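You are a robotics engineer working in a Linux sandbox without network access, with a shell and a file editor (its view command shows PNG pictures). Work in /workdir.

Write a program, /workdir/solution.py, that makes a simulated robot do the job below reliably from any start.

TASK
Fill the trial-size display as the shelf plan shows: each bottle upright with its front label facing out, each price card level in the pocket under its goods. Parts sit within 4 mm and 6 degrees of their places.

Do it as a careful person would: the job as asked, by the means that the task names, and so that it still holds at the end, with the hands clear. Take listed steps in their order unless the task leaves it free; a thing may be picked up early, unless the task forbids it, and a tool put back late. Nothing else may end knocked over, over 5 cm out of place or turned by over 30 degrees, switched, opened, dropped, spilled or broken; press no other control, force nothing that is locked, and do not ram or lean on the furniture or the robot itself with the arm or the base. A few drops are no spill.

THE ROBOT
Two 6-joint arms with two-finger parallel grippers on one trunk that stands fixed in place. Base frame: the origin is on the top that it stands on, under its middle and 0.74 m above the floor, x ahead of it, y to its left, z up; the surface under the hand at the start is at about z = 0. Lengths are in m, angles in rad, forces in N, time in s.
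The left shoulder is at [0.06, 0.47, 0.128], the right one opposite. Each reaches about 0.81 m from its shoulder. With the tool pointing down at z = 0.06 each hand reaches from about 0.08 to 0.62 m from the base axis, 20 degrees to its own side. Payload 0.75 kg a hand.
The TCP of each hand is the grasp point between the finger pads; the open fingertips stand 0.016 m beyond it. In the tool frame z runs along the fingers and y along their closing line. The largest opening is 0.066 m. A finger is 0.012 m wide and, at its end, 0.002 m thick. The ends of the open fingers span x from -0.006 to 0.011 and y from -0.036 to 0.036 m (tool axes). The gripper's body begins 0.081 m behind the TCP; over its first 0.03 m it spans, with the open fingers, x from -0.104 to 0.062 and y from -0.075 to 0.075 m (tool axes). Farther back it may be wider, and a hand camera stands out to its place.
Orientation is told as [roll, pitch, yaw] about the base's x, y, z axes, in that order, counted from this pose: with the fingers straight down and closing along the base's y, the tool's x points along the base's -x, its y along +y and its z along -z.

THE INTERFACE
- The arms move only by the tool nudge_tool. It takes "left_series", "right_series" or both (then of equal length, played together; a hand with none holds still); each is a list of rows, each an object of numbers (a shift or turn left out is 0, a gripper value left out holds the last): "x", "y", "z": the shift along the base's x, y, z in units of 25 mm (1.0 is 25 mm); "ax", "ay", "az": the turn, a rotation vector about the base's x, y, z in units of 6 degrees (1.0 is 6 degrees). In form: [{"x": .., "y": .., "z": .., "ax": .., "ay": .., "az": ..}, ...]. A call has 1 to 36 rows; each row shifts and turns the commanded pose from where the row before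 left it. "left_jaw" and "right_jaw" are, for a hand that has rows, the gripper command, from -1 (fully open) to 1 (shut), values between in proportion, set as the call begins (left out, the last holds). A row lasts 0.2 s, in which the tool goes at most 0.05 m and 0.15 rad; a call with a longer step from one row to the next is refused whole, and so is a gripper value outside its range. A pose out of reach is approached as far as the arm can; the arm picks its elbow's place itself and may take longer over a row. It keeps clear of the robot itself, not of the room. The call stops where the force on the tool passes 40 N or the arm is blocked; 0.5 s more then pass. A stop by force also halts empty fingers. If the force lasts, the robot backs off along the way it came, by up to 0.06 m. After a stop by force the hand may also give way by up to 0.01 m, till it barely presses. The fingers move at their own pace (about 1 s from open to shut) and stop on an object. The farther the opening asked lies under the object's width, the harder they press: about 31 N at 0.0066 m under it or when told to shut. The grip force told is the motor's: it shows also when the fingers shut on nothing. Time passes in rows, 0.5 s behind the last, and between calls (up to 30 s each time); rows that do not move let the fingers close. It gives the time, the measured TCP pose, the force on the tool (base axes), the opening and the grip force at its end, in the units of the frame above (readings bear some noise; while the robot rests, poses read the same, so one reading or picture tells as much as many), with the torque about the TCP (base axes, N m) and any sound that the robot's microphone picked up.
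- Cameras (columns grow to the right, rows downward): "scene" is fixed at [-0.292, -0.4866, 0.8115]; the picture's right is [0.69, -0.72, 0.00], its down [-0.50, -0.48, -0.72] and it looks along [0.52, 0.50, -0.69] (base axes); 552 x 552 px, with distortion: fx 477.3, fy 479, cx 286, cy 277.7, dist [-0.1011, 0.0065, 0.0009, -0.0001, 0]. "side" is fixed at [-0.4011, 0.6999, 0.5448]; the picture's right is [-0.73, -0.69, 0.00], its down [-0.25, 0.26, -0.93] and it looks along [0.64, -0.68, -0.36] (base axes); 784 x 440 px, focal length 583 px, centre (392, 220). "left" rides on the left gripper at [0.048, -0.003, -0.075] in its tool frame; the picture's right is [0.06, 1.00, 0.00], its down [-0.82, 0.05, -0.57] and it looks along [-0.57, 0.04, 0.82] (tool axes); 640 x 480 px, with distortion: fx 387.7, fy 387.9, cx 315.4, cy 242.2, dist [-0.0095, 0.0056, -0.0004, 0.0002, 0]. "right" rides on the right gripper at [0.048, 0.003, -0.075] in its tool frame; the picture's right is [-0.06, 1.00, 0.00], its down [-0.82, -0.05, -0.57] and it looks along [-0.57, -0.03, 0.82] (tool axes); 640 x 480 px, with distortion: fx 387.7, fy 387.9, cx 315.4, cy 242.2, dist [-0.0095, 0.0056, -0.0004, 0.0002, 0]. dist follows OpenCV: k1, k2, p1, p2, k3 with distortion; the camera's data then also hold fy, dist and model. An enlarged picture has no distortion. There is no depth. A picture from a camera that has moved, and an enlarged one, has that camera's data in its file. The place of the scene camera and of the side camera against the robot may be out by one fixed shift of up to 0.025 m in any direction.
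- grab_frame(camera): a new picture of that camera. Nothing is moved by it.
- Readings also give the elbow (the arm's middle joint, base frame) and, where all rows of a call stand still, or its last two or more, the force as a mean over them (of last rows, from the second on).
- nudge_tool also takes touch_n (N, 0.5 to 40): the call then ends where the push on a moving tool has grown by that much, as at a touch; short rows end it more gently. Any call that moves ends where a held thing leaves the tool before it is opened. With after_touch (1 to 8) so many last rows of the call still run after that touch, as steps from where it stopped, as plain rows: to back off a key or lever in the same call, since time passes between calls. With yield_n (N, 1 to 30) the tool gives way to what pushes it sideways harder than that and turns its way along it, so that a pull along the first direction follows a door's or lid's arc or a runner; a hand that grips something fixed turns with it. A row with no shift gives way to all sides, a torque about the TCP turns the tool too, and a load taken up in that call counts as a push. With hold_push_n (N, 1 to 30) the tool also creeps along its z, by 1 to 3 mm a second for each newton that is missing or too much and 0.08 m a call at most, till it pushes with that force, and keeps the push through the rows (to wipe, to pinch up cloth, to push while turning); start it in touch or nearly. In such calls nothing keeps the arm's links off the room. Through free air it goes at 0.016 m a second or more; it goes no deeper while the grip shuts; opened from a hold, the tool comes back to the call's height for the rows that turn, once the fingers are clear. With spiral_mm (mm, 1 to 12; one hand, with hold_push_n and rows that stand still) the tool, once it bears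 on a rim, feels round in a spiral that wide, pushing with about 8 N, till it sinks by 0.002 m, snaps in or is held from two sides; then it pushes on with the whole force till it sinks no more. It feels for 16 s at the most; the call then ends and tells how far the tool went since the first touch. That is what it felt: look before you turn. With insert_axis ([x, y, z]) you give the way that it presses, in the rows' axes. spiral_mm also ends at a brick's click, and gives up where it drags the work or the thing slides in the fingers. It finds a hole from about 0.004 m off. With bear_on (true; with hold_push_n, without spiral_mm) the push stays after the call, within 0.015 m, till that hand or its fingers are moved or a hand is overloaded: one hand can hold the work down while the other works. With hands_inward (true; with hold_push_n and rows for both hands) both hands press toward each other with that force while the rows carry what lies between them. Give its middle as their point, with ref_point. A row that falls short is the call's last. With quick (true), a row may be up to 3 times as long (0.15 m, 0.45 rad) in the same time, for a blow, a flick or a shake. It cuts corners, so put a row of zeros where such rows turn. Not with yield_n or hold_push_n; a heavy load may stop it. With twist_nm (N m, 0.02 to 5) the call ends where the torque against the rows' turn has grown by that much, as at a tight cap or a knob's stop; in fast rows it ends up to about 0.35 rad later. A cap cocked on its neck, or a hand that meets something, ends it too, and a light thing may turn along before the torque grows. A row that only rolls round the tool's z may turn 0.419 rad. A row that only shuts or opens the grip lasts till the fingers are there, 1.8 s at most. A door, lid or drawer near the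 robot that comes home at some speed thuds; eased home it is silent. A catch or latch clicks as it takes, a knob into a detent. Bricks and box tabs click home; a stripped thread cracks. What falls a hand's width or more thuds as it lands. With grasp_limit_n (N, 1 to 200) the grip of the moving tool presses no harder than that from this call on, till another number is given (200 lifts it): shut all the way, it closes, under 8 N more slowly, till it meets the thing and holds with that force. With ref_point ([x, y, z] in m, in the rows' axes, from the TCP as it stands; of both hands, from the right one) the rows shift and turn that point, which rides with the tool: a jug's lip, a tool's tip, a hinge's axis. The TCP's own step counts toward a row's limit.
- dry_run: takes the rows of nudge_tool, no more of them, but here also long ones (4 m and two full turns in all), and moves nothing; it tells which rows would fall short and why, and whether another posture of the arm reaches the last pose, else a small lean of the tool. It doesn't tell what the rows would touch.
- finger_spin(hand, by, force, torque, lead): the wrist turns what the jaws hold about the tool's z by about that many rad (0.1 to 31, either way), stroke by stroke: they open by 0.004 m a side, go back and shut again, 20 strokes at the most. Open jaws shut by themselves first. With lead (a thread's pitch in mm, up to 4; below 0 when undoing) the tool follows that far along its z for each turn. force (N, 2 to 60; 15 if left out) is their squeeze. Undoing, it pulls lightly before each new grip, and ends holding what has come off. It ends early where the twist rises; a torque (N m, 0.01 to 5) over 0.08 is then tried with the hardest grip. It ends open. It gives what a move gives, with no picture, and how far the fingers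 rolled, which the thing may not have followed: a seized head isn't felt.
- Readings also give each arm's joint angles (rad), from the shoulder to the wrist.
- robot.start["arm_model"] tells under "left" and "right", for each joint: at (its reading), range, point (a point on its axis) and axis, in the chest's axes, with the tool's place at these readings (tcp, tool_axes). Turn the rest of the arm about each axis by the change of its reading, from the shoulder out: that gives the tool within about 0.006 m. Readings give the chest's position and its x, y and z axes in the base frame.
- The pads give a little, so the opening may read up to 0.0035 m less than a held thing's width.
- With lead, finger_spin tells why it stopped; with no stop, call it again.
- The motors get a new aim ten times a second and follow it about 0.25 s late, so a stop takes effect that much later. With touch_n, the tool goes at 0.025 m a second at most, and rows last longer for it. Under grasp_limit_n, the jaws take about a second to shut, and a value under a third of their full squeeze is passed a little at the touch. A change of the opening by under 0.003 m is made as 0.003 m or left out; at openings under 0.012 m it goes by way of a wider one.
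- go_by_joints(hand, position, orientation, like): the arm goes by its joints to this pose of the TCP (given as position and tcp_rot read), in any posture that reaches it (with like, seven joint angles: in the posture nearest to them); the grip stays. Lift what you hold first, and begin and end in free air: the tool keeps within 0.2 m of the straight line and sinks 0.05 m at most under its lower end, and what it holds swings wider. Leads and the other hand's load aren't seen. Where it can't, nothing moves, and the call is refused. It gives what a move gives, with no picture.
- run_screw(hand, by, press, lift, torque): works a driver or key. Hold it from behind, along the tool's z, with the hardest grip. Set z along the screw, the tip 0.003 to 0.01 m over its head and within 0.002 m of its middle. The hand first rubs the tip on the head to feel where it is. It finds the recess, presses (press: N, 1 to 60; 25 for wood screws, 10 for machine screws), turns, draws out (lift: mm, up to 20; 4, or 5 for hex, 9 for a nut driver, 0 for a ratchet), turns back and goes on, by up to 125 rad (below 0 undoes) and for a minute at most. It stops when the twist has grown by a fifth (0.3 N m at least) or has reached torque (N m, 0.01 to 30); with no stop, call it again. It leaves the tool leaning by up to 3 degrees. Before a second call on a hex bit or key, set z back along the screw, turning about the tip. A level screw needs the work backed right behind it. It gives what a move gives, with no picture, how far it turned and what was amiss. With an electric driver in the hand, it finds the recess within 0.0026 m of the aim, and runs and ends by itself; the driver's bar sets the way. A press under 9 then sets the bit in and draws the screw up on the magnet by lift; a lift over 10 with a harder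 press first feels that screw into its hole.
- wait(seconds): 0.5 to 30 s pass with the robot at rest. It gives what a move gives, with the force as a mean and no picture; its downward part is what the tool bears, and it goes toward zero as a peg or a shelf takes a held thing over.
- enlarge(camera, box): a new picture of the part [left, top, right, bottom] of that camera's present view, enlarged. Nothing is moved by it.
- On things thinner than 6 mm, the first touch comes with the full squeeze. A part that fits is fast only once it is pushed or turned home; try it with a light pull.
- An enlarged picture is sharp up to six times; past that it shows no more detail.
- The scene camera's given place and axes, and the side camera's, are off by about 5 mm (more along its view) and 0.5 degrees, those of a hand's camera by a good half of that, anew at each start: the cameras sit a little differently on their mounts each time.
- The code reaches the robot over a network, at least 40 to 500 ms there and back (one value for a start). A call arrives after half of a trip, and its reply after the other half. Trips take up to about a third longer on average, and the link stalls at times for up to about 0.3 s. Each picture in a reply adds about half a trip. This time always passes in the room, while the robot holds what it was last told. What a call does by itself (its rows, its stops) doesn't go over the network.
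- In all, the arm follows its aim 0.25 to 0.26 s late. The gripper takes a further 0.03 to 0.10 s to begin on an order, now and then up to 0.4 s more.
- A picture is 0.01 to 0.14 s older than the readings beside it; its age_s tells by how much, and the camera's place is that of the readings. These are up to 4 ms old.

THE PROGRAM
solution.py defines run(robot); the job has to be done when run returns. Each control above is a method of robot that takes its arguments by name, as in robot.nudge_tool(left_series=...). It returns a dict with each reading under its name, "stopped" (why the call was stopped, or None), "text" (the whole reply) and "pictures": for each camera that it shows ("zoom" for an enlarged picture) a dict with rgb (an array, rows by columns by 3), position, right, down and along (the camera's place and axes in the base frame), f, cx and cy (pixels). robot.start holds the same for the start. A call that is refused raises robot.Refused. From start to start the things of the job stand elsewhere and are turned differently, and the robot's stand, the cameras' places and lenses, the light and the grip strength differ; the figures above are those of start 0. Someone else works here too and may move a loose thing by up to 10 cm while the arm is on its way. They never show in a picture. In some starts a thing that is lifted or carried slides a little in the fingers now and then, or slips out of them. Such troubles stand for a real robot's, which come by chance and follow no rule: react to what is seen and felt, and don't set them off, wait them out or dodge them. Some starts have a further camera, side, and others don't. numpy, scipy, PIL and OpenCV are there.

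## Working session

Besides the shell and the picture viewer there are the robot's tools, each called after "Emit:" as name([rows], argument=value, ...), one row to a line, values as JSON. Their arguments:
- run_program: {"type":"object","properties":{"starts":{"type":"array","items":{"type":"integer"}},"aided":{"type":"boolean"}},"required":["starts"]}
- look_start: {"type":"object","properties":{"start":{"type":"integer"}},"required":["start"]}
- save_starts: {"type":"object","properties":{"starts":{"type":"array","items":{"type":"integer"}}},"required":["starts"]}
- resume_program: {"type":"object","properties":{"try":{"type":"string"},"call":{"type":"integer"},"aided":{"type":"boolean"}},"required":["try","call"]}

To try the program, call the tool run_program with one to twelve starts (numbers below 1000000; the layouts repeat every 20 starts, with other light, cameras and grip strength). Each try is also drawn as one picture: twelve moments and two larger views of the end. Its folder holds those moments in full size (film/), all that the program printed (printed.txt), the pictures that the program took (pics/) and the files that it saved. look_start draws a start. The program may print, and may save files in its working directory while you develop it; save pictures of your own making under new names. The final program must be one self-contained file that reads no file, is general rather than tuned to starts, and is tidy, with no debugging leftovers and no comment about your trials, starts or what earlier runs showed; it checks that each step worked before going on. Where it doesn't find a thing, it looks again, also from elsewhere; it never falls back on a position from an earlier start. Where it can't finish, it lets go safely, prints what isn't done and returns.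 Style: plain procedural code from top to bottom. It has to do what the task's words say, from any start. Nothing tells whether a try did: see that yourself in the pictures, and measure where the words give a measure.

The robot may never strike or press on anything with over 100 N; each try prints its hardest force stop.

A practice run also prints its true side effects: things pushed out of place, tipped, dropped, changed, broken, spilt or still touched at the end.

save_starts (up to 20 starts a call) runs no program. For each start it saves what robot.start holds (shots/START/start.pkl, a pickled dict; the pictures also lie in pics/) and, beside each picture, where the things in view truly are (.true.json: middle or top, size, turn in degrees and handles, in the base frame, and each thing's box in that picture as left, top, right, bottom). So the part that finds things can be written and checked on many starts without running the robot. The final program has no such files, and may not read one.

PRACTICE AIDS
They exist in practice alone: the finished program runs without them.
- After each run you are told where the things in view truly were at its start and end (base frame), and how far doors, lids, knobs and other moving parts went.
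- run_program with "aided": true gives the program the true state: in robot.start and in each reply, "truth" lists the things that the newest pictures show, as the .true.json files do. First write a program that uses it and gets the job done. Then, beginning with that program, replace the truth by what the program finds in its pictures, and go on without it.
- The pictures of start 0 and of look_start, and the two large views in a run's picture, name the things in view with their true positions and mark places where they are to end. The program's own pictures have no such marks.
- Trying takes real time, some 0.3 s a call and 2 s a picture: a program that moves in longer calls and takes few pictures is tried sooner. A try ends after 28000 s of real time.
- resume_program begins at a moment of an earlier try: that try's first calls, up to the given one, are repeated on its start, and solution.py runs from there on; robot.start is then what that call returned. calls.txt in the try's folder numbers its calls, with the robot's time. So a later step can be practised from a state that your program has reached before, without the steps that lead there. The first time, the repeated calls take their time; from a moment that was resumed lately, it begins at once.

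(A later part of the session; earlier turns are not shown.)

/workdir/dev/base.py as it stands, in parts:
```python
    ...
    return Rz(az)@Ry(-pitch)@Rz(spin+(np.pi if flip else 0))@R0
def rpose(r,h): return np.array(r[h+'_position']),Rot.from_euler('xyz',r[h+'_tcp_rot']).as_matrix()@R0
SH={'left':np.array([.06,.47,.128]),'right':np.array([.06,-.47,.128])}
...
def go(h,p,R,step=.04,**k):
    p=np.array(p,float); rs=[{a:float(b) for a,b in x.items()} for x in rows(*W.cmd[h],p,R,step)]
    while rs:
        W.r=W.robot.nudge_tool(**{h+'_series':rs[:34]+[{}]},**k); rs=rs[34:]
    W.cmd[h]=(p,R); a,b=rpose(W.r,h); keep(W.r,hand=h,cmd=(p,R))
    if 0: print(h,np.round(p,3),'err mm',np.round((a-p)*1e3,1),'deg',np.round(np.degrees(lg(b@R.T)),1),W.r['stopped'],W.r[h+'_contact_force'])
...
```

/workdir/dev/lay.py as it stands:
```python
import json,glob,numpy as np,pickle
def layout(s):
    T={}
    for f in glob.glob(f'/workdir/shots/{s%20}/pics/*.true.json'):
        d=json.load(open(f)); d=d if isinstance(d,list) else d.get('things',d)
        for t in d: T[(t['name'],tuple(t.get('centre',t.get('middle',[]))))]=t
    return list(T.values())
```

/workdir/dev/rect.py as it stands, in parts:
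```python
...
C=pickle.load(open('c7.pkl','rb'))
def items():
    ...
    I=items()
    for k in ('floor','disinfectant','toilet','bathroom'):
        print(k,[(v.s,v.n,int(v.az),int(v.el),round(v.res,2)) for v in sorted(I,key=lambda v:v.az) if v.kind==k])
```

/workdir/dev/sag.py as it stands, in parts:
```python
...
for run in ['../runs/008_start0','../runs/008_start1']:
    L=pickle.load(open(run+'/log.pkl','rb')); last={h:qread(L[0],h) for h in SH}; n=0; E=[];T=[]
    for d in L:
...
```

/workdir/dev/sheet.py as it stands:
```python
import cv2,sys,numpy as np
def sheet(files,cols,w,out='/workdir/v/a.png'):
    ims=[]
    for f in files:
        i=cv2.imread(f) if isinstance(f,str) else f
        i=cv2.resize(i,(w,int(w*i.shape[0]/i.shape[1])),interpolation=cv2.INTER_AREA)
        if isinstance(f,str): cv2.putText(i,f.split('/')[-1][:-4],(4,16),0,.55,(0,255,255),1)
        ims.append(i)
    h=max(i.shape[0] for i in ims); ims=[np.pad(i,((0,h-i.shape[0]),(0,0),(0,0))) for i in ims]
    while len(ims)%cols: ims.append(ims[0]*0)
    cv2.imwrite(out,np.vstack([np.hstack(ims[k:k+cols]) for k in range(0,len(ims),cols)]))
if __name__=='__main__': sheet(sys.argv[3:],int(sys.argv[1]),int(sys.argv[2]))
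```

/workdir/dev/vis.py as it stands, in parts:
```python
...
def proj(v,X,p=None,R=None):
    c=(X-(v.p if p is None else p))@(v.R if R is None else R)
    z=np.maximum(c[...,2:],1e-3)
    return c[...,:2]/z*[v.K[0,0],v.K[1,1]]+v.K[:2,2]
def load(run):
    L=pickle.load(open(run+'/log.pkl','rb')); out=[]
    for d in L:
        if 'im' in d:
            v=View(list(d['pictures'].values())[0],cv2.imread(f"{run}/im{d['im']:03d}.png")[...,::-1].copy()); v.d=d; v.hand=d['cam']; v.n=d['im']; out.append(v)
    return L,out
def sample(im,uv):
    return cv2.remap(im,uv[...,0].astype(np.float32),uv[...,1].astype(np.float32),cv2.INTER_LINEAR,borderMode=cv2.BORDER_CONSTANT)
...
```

```bash
cd /workdir; python3 dev/sheet.py 3 600 runs/008_start0/im00{1,2,3,4,5,6}.png
```

```text
(no output)
```

View /workdir/v/a.png

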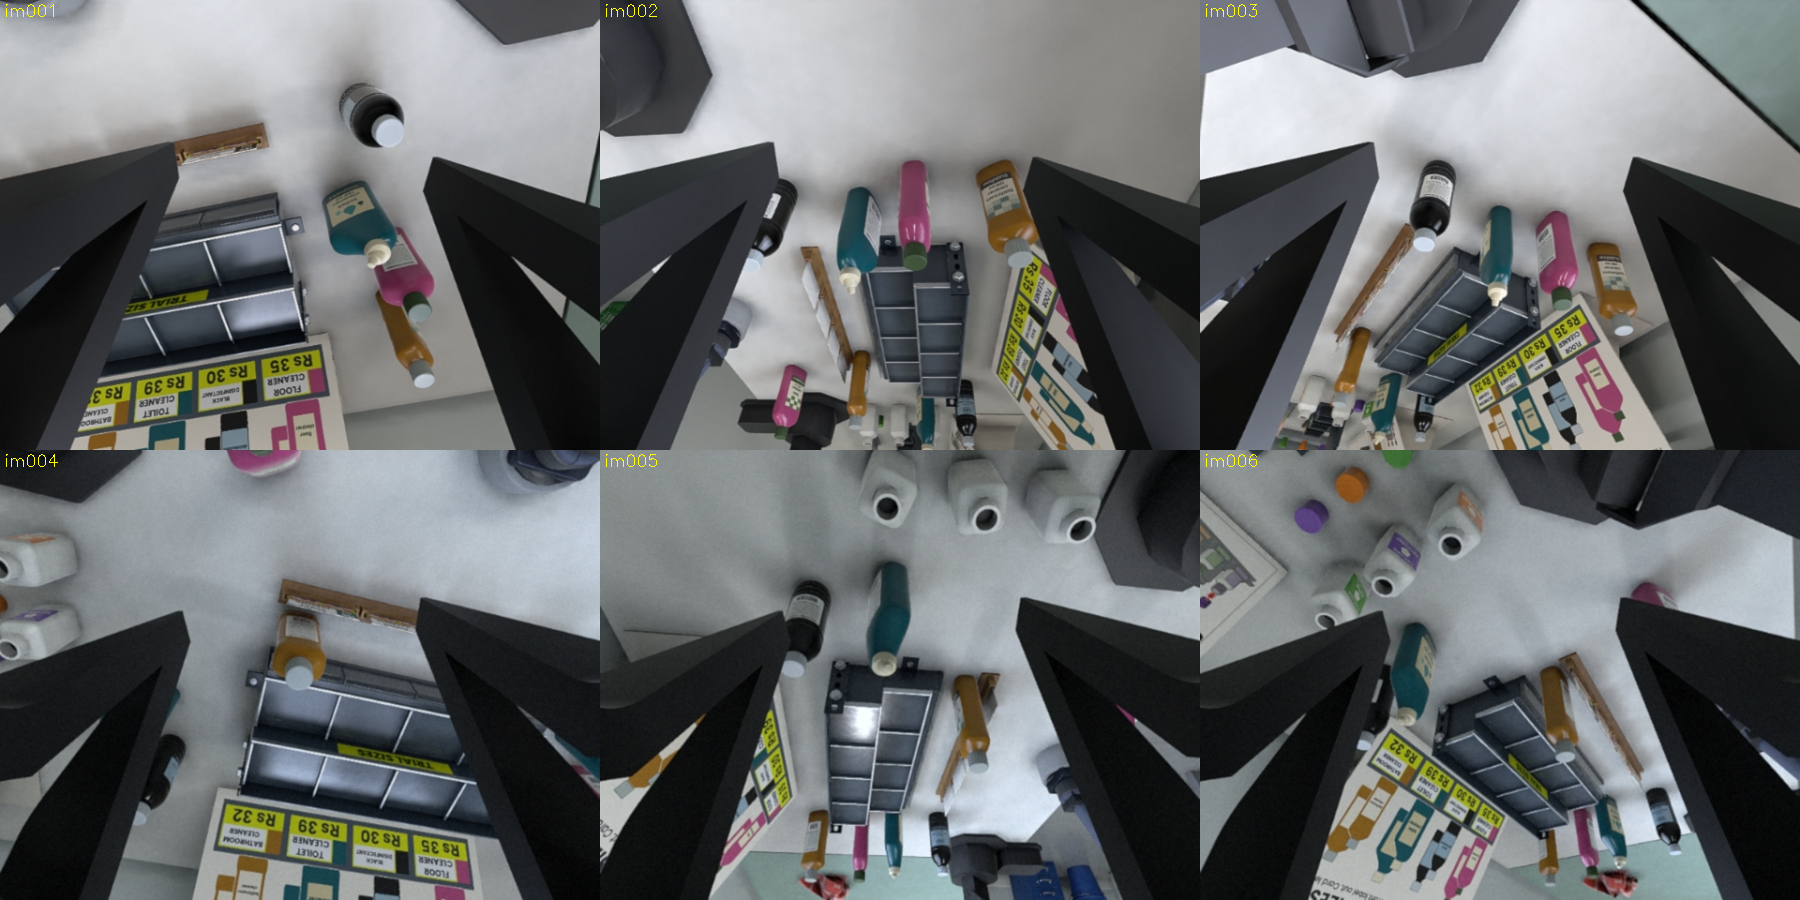

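```bash
cd /workdir/dev; python3 - <<'E'
from rect import *
from lay import layout
for s in (8,18,6,10):
    print(s,[np.round(C[s,c][0],2) for c in ('scene','side')],[ (t['centre'],t['yaw'],t['size']) for t in layout(s) if t['name']=='shelf plan'])
L,V=load('../runs/007_start18'); v=V[1]; p,dR=C[18,'scene']; v.p=p; v.R=dR@v.R0
ims=[v.rgb[...,::-1]]
k=4
U,Z=np.meshgrid(np.arange(-190,190,1/k),np.arange(65,-5,-1/k))
im=sample(v.rgb,proj(v,np.stack([U*0+.2015,.08-U/1e3,Z/1e3],-1)))[...,::-1].copy()
for z in range(0,61,10):
    for u in range(-180,181,10): cv2.circle(im,((u+190)*k,(65-z)*k),1,(0,0,255),-1)
    cv2.putText(im,str(z),(0,(65-z)*k+4),0,.35,(0,0,255))
for u in range(-180,181,20): cv2.putText(im,str(u),((u+190)*k-10,10),0,.35,(0,0,255))
o=np.zeros((280+600,1520,3),np.uint8); o[:280]=im; o[280:280+552,:552]=ims[0]
L,V=load('../runs/007_start6'); o[280:280+552,560:560+552]=V[1].rgb[...,::-1]
cv2.imwrite('../v/a.png',o)
E
```

```text
8 [array([-0.63,  1.57,  1.44]), array([0.26, 0.94, 0.42])] []
18 [array([-0.29,  0.77,  1.13]), array([-0.26, -0.64,  0.36])] [([0.564, 0.07, 0.133], -88.0, [0.42, 0.193, 0.265])]
6 [array([-0.28,  0.51,  0.89]), array([ 0.13, -0.87,  0.36])] []
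10 [array([-0.08,  0.03,  0.65]), array([ 0.3 , -0.75,  0.51])] [([0.552, 0.07, 0.133], -91.0, [0.42, 0.193, 0.265])]
```

View /workdir/v/a.png

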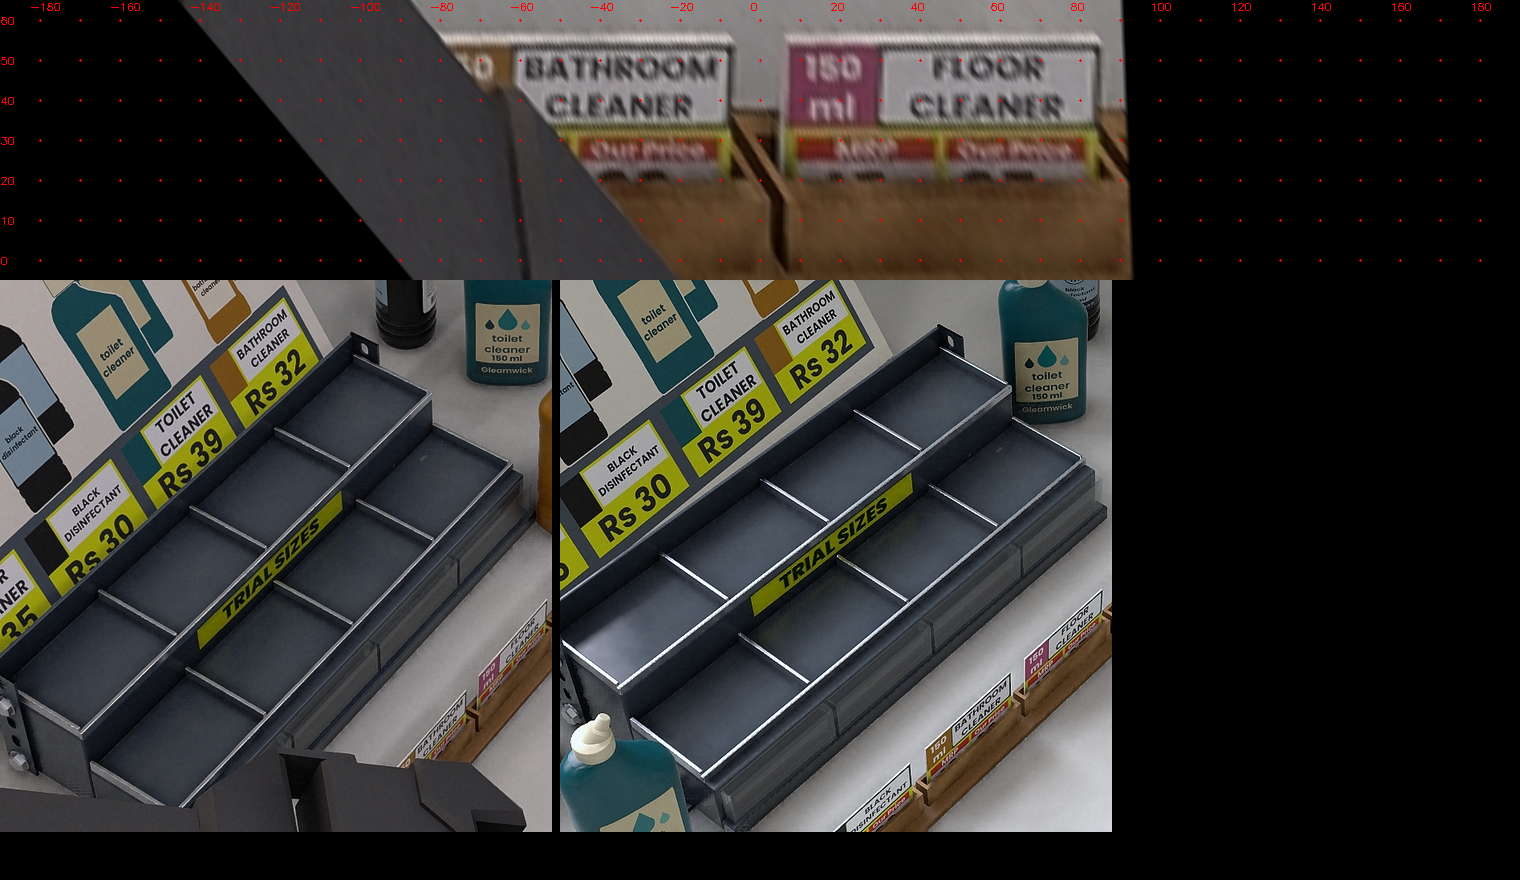

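```bash
mkdir -p /workdir/src; cd /workdir/src; cat > a_head.py <<'E'
"""Fill the trial-size display as its shelf plan shows.

The program looks the top over with the hand cameras and fits models of the display, the plan, the
bottles and the cards to what it sees. The display also serves as the target on which the arms and
the cameras are calibrated. Bottles are carried by their caps and cards by their faces; each part
is measured in the hand before it is set down, and again after it was let go.
"""
from itertools import permutations
from types import SimpleNamespace as Record

import cv2
import numpy as np
from scipy.spatial.transform import Rotation

MM = 1e-3
DEG = np.pi / 180
UP = np.array([0, 0, 1.0])
rng = np.random.default_rng(0)


# ---------------------------------------------------------------- poses (4 x 4 matrices, or stacks of them)

def turn(vector):
    return Rotation.from_rotvec(vector).as_matrix()


def about(axis, angle):
    return turn(np.multiply.outer(angle, np.eye(3)[axis]))


def pose(position=(0, 0, 0), axes=np.eye(3)):
    T = np.zeros(np.broadcast_shapes(np.shape(position)[:-1], np.shape(axes)[:-2]) + (4, 4))
    T[..., :3, :3], T[..., :3, 3], T[..., 3, 3] = axes, position, 1
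    return T


def inverse(T):
    return np.linalg.inv(T)


def apply(T, points):
    return points @ np.swapaxes(T[..., :3, :3], -1, -2) + T[..., None, :3, 3]


def nudged(T, step):
    """T after a shift and a turn about its own origin, both in base axes."""
    return pose(T[..., :3, 3] + step[..., :3], turn(step[..., 3:]) @ T[..., :3, :3])


def offset(T, start):
    """The step that nudges start to T."""
    spin = Rotation.from_matrix(T[..., :3, :3] @ np.swapaxes(start[..., :3, :3], -1, -2))
    return np.concatenate([T[..., :3, 3] - start[..., :3, 3], spin.as_rotvec()], -1)


def length(v):
    return np.linalg.norm(v, axis=-1)


def unit(v):
    return v / (length(v)[..., None] + 1e-12)


def grid(*axes):
    return np.stack(np.meshgrid(*axes, indexing='ij'), -1).reshape(-1, len(axes)).astype(float)


def heading(T):
    return np.arctan2(-T[..., 0, 1], T[..., 1, 1])


def spread(shift, height, tilt, yaw):
    """Covariance of a pose from its likely errors in mm and degrees."""
    return np.diag(np.square([shift * MM, shift * MM, height * MM, tilt * DEG, tilt * DEG, yaw * DEG]))


E
cat > b_models.py <<'E'
# ---------------------------------------------------------------- the things, in mm
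# A thing's origin is the middle of its foot; its front faces -x and its z points up.

# How much an edge brightens each kind of channel, as weights on the roots of red, green and blue.
CHANNELS = {'light': (.5, .5, 0), 'dark': (-.35, -.35, -.3), 'pink': (.5, -1, .5), 'amber': (.7, .3, -1),
            'teal': (-1, .6, .4), 'any': (0, 0, 0)}
COLOURS = ['pink', 'amber', 'teal', 'dark', 'pale', 'yellow', 'slate', 'green', 'wood', 'red']

# sections: height, half depth, half width, side shift and squareness, from the foot to the top
# labels: half angle, foot and top of the front label's light part and of the back label
BOTTLES = {
    'floor cleaner': Record(
        colour='pink', cap='green', collar=126,
        sections=[(0, 14.5, 25.5, 0, 3.2), (4, 17, 28, 0, 3.2), (12, 17, 28, 0, 3.2), (45, 17, 26.8, 0, 3.2),
                  (95, 17, 28, 0, 3.2), (105, 16.5, 27, 0, 3), (115, 14.5, 21.5, 0, 2.6), (124, 11, 12, 0, 2.1),
                  (126, 10, 10, 0, 2), (126, 12, 12, 0, 2), (145, 12, 12, 0, 2), (146, 11, 11, 0, 2)],
        labels=[(54, 20, 91), (48, 21, 90)]),
    'disinfectant': Record(
        colour='dark', cap='pale', collar=117,
        sections=[(0, 20, 20, 0, 2), (4, 22.5, 22.5, 0, 2), (88, 22.5, 22.5, 0, 2), (97, 21.3, 21.3, 0, 2),
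                  (106, 17.3, 17.3, 0, 2), (114, 11.5, 11.5, 0, 2), (117, 9.5, 9.5, 0, 2), (117, 11.5, 11.5, 0, 2),
                  (131, 11.5, 11.5, 0, 2), (132, 10.5, 10.5, 0, 2)],
        labels=[(66, 42, 78), (55, 33, 78)]),
    'toilet cleaner': Record(
        colour='teal', cap='pale', collar=129,
        sections=[(0, 15.5, 29.5, 0, 3), (4, 18, 32, 0, 3), (84, 18, 32, 0, 3), (94, 17.5, 30, 2, 3),
                  (106, 16, 23.5, 7, 2.7), (118, 13.5, 17, 9.5, 2.4), (127, 10.5, 11.5, 8.5, 2.1), (129, 10, 10, 8, 2),
                  (129, 11, 11, 8, 2), (139, 11, 11, 8, 2), (139, 7.5, 8, 5.5, 2), (144, 5.5, 6, 2.5, 2),
                  (150, 2.5, 2.5, -2.5, 2)],
        labels=[(58, 24, 84), (52, 11, 84)]),
    'bathroom cleaner': Record(
        colour='amber', cap='pale', collar=127,
        sections=[(0, 15, 22, 0, 3.4), (4, 17.5, 24.5, 0, 3.4), (16, 17.5, 24.5, 0, 3.4), (26, 17, 22.8, 0, 3.4),
                  (95, 17, 22.8, 0, 3.4), (106, 17.5, 24.5, 0, 3.4), (115, 17.5, 24.3, 0, 3.4), (122, 14, 17, 0, 2.6),
                  (127, 10, 10, 0, 2), (127, 12, 12, 0, 2), (145, 12, 12, 0, 2), (146, 11, 11, 0, 2)],
        labels=[(50, 24, 94), (45, 24, 94)]),
}


def edge_points(points, along, toward, channel, facing=(0, 0, 0), outer=0):
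    """Rows of: point, direction, side on which the channel is higher, channel, face normal, outline flag."""
    parts = [points, along, toward, CHANNELS[channel], facing, [outer]]
    return np.hstack([np.broadcast_to(part, (len(points), np.shape(part)[-1])) for part in parts])


def line(start, end, toward, channel='light', facing=(0, 0, 0), outer=0, step=5):
    start, end = np.array(start, float), np.array(end, float)
    count = max(2, int(length(end - start) / step))
    points = start + np.outer((np.arange(count) + .5) / count, end - start)
    return edge_points(points * MM, unit(end - start), toward, channel, facing, outer)


def spots(points, normal, colour):
    """Rows of: point, surface normal and the number of the colour there."""
    return np.column_stack([points * MM, np.broadcast_to(normal, points.shape), np.full(len(points), COLOURS.index(colour))])


def section_at(sections, z):
    return [np.interp(z, sections[:, 0], column) for column in sections.T[1:]]


def skin(z, depth, width, shift, squareness, angle):
    radius = (abs(np.cos(angle) / depth) ** squareness + abs(np.sin(angle) / width) ** squareness) ** (-1 / squareness)
    return np.stack(np.broadcast_arrays(-radius * np.cos(angle), shift + radius * np.sin(angle), z), -1)


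def bottle_model(spec):
    sections = np.array(spec.sections, float)
    closed = np.vstack([sections[0] * [1, .01, .01, 1, 1], sections, sections[-1] * [1, .01, .01, 1, 1]])
    rings = np.vstack([np.linspace(a, b, int(length((b - a)[:3]) / 5) + 1, endpoint=False)
                       for a, b in zip(closed, closed[1:])] + [closed[-1]])
    angles = np.arange(48) * 2 * np.pi / 48
    mesh = skin(*rings.T[:, :, None], angles)
    middles = (mesh[1:] + mesh[:-1]) / 2
    normals = np.cross(np.diff(mesh, axis=0), np.roll(middles, -1, 1) - np.roll(middles, 1, 1))
    areas, normals = length(normals).ravel(), unit(normals)

    def surface(z, angle):
        return skin(z, *section_at(sections, z), angle)

    edges = []
    on_label = np.zeros(middles.shape[:2], bool)
    for middle, (half, foot, top) in zip((0, np.pi), spec.labels):
        half *= DEG
        on_label |= (np.cos(angles - middle) > np.cos(half)) & (middles[..., 2] > foot) & (middles[..., 2] < top)
        across, upward = np.linspace(-.85, .85, 12) * half + middle, np.arange(foot + 3, top - 2, 3.)
        for z, angle, rise, swing in ((foot, across, -1, 0), (top, across, 1, 0),
                                      (upward, middle - half, 0, -1), (upward, middle + half, 0, 1)):
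            z, angle = np.broadcast_arrays(z, angle)
            points = surface(z, angle)
            round_, up = unit(surface(z, angle + .01) - points), unit(surface(z + .1, angle) - points)
            edges.append(edge_points(points * MM, round_ if rise else up, rise * up + swing * round_, spec.colour,
                                     np.cross(up, round_)))
    on_cap = middles[..., 2] > spec.collar
    chosen = np.searchsorted(np.cumsum(areas) / areas.sum(), np.arange(110) * .618034 % 1)
    depth, width, height = sections[:, 1].max(), sections[:, 2].max(), sections[-1, 0]
    radius, _, side, _ = section_at(sections, spec.collar + 3)
    return Record(
        sections=sections * [MM, MM, MM, MM, 1], mesh=mesh * MM, middles=middles * MM, normals=normals,
        collar=spec.collar * MM, colour=spec.colour, labels=spec.labels, edges=np.vstack(edges),
        spots=np.vstack([spots(middles.reshape(-1, 3)[[k]], normals.reshape(-1, 3)[k],
                               spec.cap if on_cap.flat[k] else 'pale' if on_label.flat[k] else spec.colour) for k in chosen]),
        boxes=np.array([[(-depth, -width, 0), (depth, width, spec.collar - 5)],
                        [(-radius, side - radius, spec.collar - 5), (radius, side + radius, height)]]) * MM,
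        grip=np.array([0, side, spec.collar + 12]) * MM, thickness=2 * radius * MM)


def display_model():
    half, lip, rails = 181, (-79, 11.3), [(-59.5, 41, 9), (9.4, 71.2, 77.5)]
    boxes = [[(lip[0], -half, 0), (-68, half, lip[1])], [(-68, -half, 0), (9, half, 41)],
             [(9, -half, 0), (79.5, half, 71.2)], [(77.5, -half, 0), (79.5, half, 94.3)]]
    edges = [line((x, -half, z), (x, half, z), toward, outer=1)
             for x, z, toward in ((lip[0], 0, (-1, 0, -1)), (*lip, (-1, 0, 1)), (79.5, 94.3, (1, 0, 1)))]
    for front, floor, back in rails:
        boxes.append([(front, -half, floor), (front + 2.7, half, floor + 6)])
        edges += [line((front + 1.35 - 1.35 * s, -half, floor + 6), (front + 1.35 - 1.35 * s, half, floor + 6), (s, 0, 0))
                  for s in (-1, 1)]
        for y in (-180, -90, 0, 90, 180):
            boxes.append([(front + 2.7, y - 1.35, floor), (back, y + 1.35, floor + 7.8)])
            edges += [line((front + 5, y + 1.35 * s, floor + 7.8), (back - 2, y + 1.35 * s, floor + 7.8), (0, -s, 0), step=2.5)
                      for s in (-1, 1) if y * s < 180]
    for s in (-1, 1):
        y = s * half
        edges += [line((a, y, 0), (b, y, 0), (0, s, -1), outer=1) for a, b in ((lip[0], -48), (-13, 57))]
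        edges += [line((x, y, a), (x, y, b), (-1, s, 0), outer=1) for x, a, b in ((lip[0], 0, lip[1]), (-68, lip[1], 41), (9, 49, 71))]
        edges += [line((8.7, s * 75.3, 51.3), (8.7, s * 75.3, 70.7), (0, -s, 0), step=1.3),
                  line((8.7, -75.3, 61 + 9.7 * s), (8.7, 75.3, 61 + 9.7 * s), (0, 0, -s), step=2.5)]
    across = np.linspace(-165, 165, 10)
    return Record(boxes=np.array(boxes) * MM, edges=np.vstack(edges), spots=np.vstack([
        spots(grid([9], np.linspace(-68, 68, 14), [61]), (-1, 0, 0), 'yellow'),
        spots(grid([9], [-160, -110, 110, 160], [61]), (-1, 0, 0), 'slate'),
        spots(grid([-70, -25], across, [41]), UP, 'slate'), spots(grid([30, 65], across, [71]), UP, 'slate'),
        spots(grid([-105], across, [0]), UP, 'pale'), spots(grid([-60, -30, 0, 30, 60], [-210, 210], [0]), UP, 'pale')]))


E
cat > d_vision.py <<'E'
# ---------------------------------------------------------------- pictures

def project(view, points):
    local = (points - view.T[:3, 3]) @ view.T[:3, :3]
    return local[..., :2] / np.maximum(local[..., 2:], 1e-3) * view.focal + view.centre


def sample(image, pixels):
    pixels = pixels.astype(np.float32)
    return cv2.remap(image, pixels[..., 0], pixels[..., 1], cv2.INTER_LINEAR)


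def make_view(picture):
    rgb = np.ascontiguousarray(picture['rgb'])
    focal, centre = np.array([picture['f'], picture.get('fy', picture['f'])]), np.array([picture['cx'], picture['cy']])
    free = np.ones(rgb.shape[:2], np.uint8)
    if picture.get('dist') is not None:
        K = np.array([[focal[0], 0, centre[0]], [0, focal[1], centre[1]], [0, 0, 1]])
        rgb, free = [cv2.undistort(image, K, np.array(picture['dist'], float)) for image in (rgb, free)]
    axes = Rotation.from_matrix(np.array([picture['right'], picture['down'], picture['along']], float).T).as_matrix()
    roots = cv2.GaussianBlur(np.sqrt(rgb.astype(np.float32)), (0, 0), .7)
    return Record(rgb=rgb, focal=focal, centre=centre, T=pose(picture['position'], axes), balls=np.zeros((0, 4)),
                  free=cv2.erode(free, np.ones((7, 7), np.uint8), borderValue=0),
                  slopes=[cv2.Sobel(roots, -1, *order) / 8 for order in ((1, 0), (0, 1))])


def box_set(things):
    """All boxes of these things: the way into each box's frame, and its two corners."""
    frames = [inverse(thing.T) for thing in things for _ in thing.model.boxes]
    return np.reshape(frames, (-1, 4, 4)), np.reshape([box for thing in things for box in thing.model.boxes], (-1, 2, 3))


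def behind_boxes(eye, points, boxes, grow=-.2 * MM):
    frames, corners = boxes
    starts = apply(frames, points)
    rays = apply(frames, eye[None]) - starts + 1e-9
    a, b = (corners[:, :1] - grow - starts) / rays, (corners[:, 1:] + grow - starts) / rays
    enter, leave = np.minimum(a, b).max(-1), np.maximum(a, b).min(-1)
    return ((leave > np.maximum(enter, 0)) & (enter < 1)).any(0)


def in_sight(view, points, boxes):
    eye = view.T[:3, 3]
    pixels = np.clip(project(view, points), 0, np.array(view.free.shape[::-1]) - 1).astype(int)
    seen = (view.free[pixels[:, 1], pixels[:, 0]] > 0) & ((points - eye) @ view.T[:3, 2] > .03)
    rays, balls = points[seen] - eye, view.balls[:, :3] - eye
    depths = unit(rays) @ balls.T
    shaded = (length(balls) ** 2 - depths ** 2 < view.balls[:, 3] ** 2) & (depths > 0) & (depths < length(rays)[:, None])
    seen[seen] = ~shaded.any(1) & ~behind_boxes(eye, points[seen], boxes)
    return seen


def bottle_outline(model, eye):
    """The edge points of a bottle that show from eye, all in the bottle's own frame."""
    front = ((eye - model.middles) * model.normals).sum(-1)
    edges = [model.edges]
    for axis in (0, 1):
        onward = np.roll(front, -1, axis)
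        ring, angle = np.nonzero(front * onward < 0)
        share = (front / (front - onward + 1e-12))[ring, angle, None]
        normals = unit(model.normals[ring, angle] * (1 - share) + np.roll(model.normals, -1, axis)[ring, angle] * share)
        points = model.mesh[ring + 1, angle] if axis == 0 else (
            model.middles[ring, angle] * (1 - share) + np.roll(model.middles, -1, 1)[ring, angle] * share)
        along = unit(np.cross(normals, eye - points))
        real = ring < len(front) - 1 if axis == 0 else abs(normals[:, 2]) < .99
        cap = (points[:, 2] >= model.collar - 1e-5)
        edges += [edge_points(points[part], along[part], -normals[part], channel)
                  for part, channel in ((real & cap, 'any'), (real & ~cap, model.colour))]
    edges = np.vstack(edges)
    steps = edges[:, None, :3] + unit(eye - edges[:, :3])[:, None] * np.geomspace(2 * MM, .14, 22)[:, None]
    depth, width, shift, squareness = section_at(model.sections, steps[..., 2])
    level = (abs(steps[..., 0] / depth) ** squareness + abs((steps[..., 1] - shift) / width) ** squareness) ** (1 / squareness)
    return edges[~((level < .97) & (steps[..., 2] > 0) & (steps[..., 2] < model.sections[-1, 0])).any(1)]


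def edges_in_sight(thing, view, others):
    """The thing's edge points that this view should show, in the base frame."""
    model, eye = thing.model, apply(inverse(thing.T), view.T[None, :3, 3])[0]
    edges = bottle_outline(model, eye) if hasattr(model, 'mesh') else model.edges
    rays = unit(eye - edges[:, :3])
    keep = (length(edges[:, 12:15]) == 0) | ((edges[:, 12:15] * rays).sum(1) > .12)
    if edges[:, 15].any():
        own = box_set([Record(T=pose(), model=model)])
        beyond = edges[:, :3] + .4 * MM * edges[:, 6:9]
        beyond -= rays * np.clip(beyond[:, 2:] / np.maximum(rays[:, 2:], 1e-3), 0, 1)
        keep &= ~behind_boxes(eye, edges[:, :3], own) & ~((edges[:, 15] > 0) & behind_boxes(eye, beyond, own, 0))
    edges = edges[keep].copy()
    edges[:, :3] = apply(thing.T, edges[:, :3])
    edges[:, 3:9] = (edges[:, 3:9].reshape(-1, 3) @ thing.T[:3, :3].T).reshape(-1, 6)
    return edges[in_sight(view, edges[:, :3], box_set([other for other in others if other is not thing]))]


def across_edges(view, edges):
    """For each edge point its pixel, and the picture's directions along and across the edge."""
    pixels = project(view, edges[:, :3])
    along = unit(project(view, edges[:, :3] + MM * edges[:, 3:6]) - pixels)
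    across = along[:, ::-1] * [1, -1]
    side = ((project(view, edges[:, :3] + MM * edges[:, 6:9]) - pixels) * across).sum(1)
    return pixels, along, across * np.sign(side)[:, None]


def candidates(view, edges, width):
    """Where, across each edge point, the picture has an edge of the right kind, and how clear that is."""
    pixels, along, across = across_edges(view, edges)
    widths = np.maximum(width * view.focal[0] / ((edges[:, :3] - view.T[:3, 3]) @ view.T[:3, 2]), .9)
    reach = int(np.clip(4.4 * np.median(widths), 8, 50))
    steps = np.outer(np.maximum(3.3 * widths, 4), np.linspace(-1, 1, 2 * reach + 1))
    probes = pixels[:, None] + steps[..., None] * across[:, None]
    slope = sum(sample(view.slopes[k], probes + side * along[:, None]) * across[:, k, None, None]
                for k in (0, 1) for side in (-2, 0, 2)) / 3
    channel = edges[:, None, 9:12]
    slope = np.where(length(channel) > 0, np.maximum((slope * channel).sum(-1), 0), length(slope) * .6)
    before, here, after = slope[:, :-2], slope[:, 1:-1], slope[:, 2:]
    peak = (here > before) & (here >= after) & (sample(view.free, probes[:, 1:-1]) > 0)
    places = steps[:, 1:-1] + (steps[:, 1:2] - steps[:, :1]) * peak * (after - before) / (2 * (2 * here - before - after) + 1e-9)
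    clear = peak * here ** 2 / (here ** 2 + .3 ** 2) * (here / (slope.max(1, keepdims=True) + 1e-9)) ** .5
    best = np.argsort(-clear, 1)[:, :6]
    return Record(pixels=pixels, across=across, widths=widths[:, None], places=np.take_along_axis(places, best, 1),
                  clear=np.take_along_axis(clear, best, 1))


def fit(things, views, loose, widths, others):
    """Shift and turn the loose things and views until the things' edges meet those in the pictures.

    loose holds (item, expected pose, covariance); widths tells, round by round, how many mm an edge may be off.
    Each loose item gets its covariance, each thing its support in each view: (points in sight, points met).
    """
    slots = {id(item): slice(6 * k, 6 * k + 6) for k, (item, _, _) in enumerate(loose)}
    for width in widths:
        pairs = []
        for thing in things:
            thing.support = np.zeros((len(views), 2))
            for k, view in enumerate(views):
                edges = edges_in_sight(thing, view, others)
                if len(edges) > 5:
                    pairs.append((thing, k, apply(inverse(thing.T), edges[:, :3]), candidates(view, edges, width * MM)))
        for _ in range(6):
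            H, g = np.zeros((6 * len(loose),) * 2), np.zeros(6 * len(loose))
            for item, expected, covariance in loose:
                H[slots[id(item)], slots[id(item)]] = np.linalg.inv(covariance)
                g[slots[id(item)]] = np.linalg.solve(covariance, -offset(item.T, expected))
            for thing, k, local, found in pairs:
                view, points = views[k], apply(thing.T, local)
                pixels = project(view, points)
                misses = found.places - ((pixels - found.pixels) * found.across).sum(1, keepdims=True)
                likely = found.clear * np.exp(-.5 * (misses / found.widths) ** 2)
                weights = .3 * likely.sum(1) / (likely.sum(1) + .3) / found.widths[:, 0] ** 2
                pull = found.across * view.focal
                pull = np.column_stack([pull, -(found.across * (pixels - view.centre)).sum(1)]) @ view.T[:3, :3].T
                pull /= ((points - view.T[:3, 3]) @ view.T[:3, 2])[:, None]
                J = np.zeros((len(points), len(g)))
                for item, sign in ((thing, 1), (view, -1)):
                    if id(item) in slots:
                        J[:, slots[id(item)]] = sign * np.hstack([pull, np.cross(points - item.T[:3, 3], pull)])
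                H += J.T @ (J * weights[:, None])
                g += J.T @ (weights * (likely * misses).sum(1) / (likely.sum(1) + 1e-9))
                thing.support[k] = len(points), likely.max(1).sum()
            step = 1.3 * np.linalg.solve(H, g)
            for item, _, _ in loose:
                item.T = nudged(item.T, step[slots[id(item)]])
    for item, _, _ in loose:
        item.covariance = np.linalg.inv(H)[slots[id(item)], slots[id(item)]]


def quality(thing):
    """The share of the thing's edge points that the last fit found in the pictures."""
    return thing.support[:, 1].sum() / (thing.support[:, 0].sum() + 10)


E
cd ../dev; cat > lib.py <<'E'
import glob,pickle,sys
for _f in sorted(glob.glob('/workdir/src/?_*.py')): exec(compile(open(_f).read(),_f,'exec'))
np.set_printoptions(linewidth=200,suppress=True,precision=2)
from sheet import sheet
def kind_of(name): return [k for k in BOTTLES if k in name][0]
def truth_pose(t):
    return pose(np.array(t['centre'])-[0,0,t['size'][2]/2],about(2,(t['yaw']+90)*DEG))
def old_views(run):
    out=[]
    for d in pickle.load(open(run+'/log.pkl','rb')):
        if 'im' in d:
            v=make_view(dict(list(d['pictures'].values())[0],rgb=cv2.imread(f"{run}/im{d['im']:03d}.png")[...,::-1])); v.d=d; v.n=d['im']; v.name=d['cam']; v.T0=v.T.copy(); out.append(v)
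    return out
def draw(v,things,others=None,k=2,box=None,gamma=.7):
    im=cv2.resize((255*(v.rgb[...,::-1]/255.)**gamma).astype(np.uint8),None,fx=k,fy=k,interpolation=cv2.INTER_CUBIC); U=[]
    for t in things:
        e=edges_in_sight(t,v,things if others is None else others)
        if not len(e): continue
        f=candidates(v,e,.7*MM); ok=(f.clear*np.exp(-.5*(f.places/f.widths)**2)).max(1); U.append(f.pixels)
        for u,o in zip(f.pixels,ok): cv2.circle(im,tuple(int(a) for a in ((u+.5)*k-.5)*16),20,(0,255,0) if o>.4 else (0,0,255),-1,cv2.LINE_AA,4)
    if box and U:
        U=np.vstack(U)*k; c=(U.min(0)+U.max(0))/2; r=max((U.max(0)-U.min(0)).max()/2*1.15,60)
        im=cv2.getRectSubPix(im,(int(2*r),int(2*r)),tuple(map(float,c)))
    return im
E
cat > t1.py <<'E'
from lib import *
C=pickle.load(open('c7.pkl','rb')); M={k:bottle_model(s) for k,s in BOTTLES.items()}; D=display_model()
from lay import layout
import time
data=[]
for s in (8,18,6,10):
    T=layout(s); y0=np.mean([t['centre'][1] for t in T if 'price card' in t['name']])
    W=[Record(model=M[kind_of(t['name'])],kind=kind_of(t['name']),T=truth_pose(t)) for t in T if 'trial' in t['name'] and 'bottle' in t['name']]
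    disp=Record(model=D,T=pose((.3534,y0,0)))
    for v in old_views(f'../runs/007_start{s}'):
        t=v.d['tag']
        if not isinstance(t,dict): continue
        p,dR=C[s,v.name]; v.T=pose(p,dR@v.T[:3,:3]); b=min(W,key=lambda w:length(w.T[:3,3]-truth_pose(t)[:3,3]))
        t0=time.time(); T0=v.T.copy(); fit([b],[v],[(v,T0,spread(1,1,.05,.05))],[2,1,.7],W+[disp])
        data.append((b.kind,v,b,W+[disp],quality(b)))
for k in M: print(k,np.array([d[4] for d in data if d[0]==k]),time.time()-t0)
pickle.dump(data,open('/tmp/shape_data.pkl','wb'))
sel=[]
for k in M: sel+=sorted([d for d in data if d[0]==k],key=lambda d:-d[4])[1:12:3]
sheet([draw(v,[b],W,2,True) for k,v,b,W,q in sel],4,450)
E
python3 t1.py
```

```text
floor cleaner [0.54 0.49 0.47 0.5  0.48 0.11 0.44 0.43 0.55 0.41 0.49 0.54 0.43 0.53 0.3  0.54] 0.01962137222290039
disinfectant [0.7  0.6  0.57 0.53 0.17 0.51 0.23 0.65 0.15 0.64 0.57 0.53 0.52 0.62 0.37 0.57] 0.01987910270690918
toilet cleaner [0.38 0.45 0.5  0.42 0.4  0.29 0.28 0.44 0.47 0.41 0.49 0.5  0.43 0.33 0.39 0.49] 0.019983768463134766
bathroom cleaner [0.52 0.27 0.62 0.54 0.46 0.37 0.55 0.57 0.57 0.55 0.61 0.67 0.49 0.5  0.29 0.51] 0.02006840705871582
```

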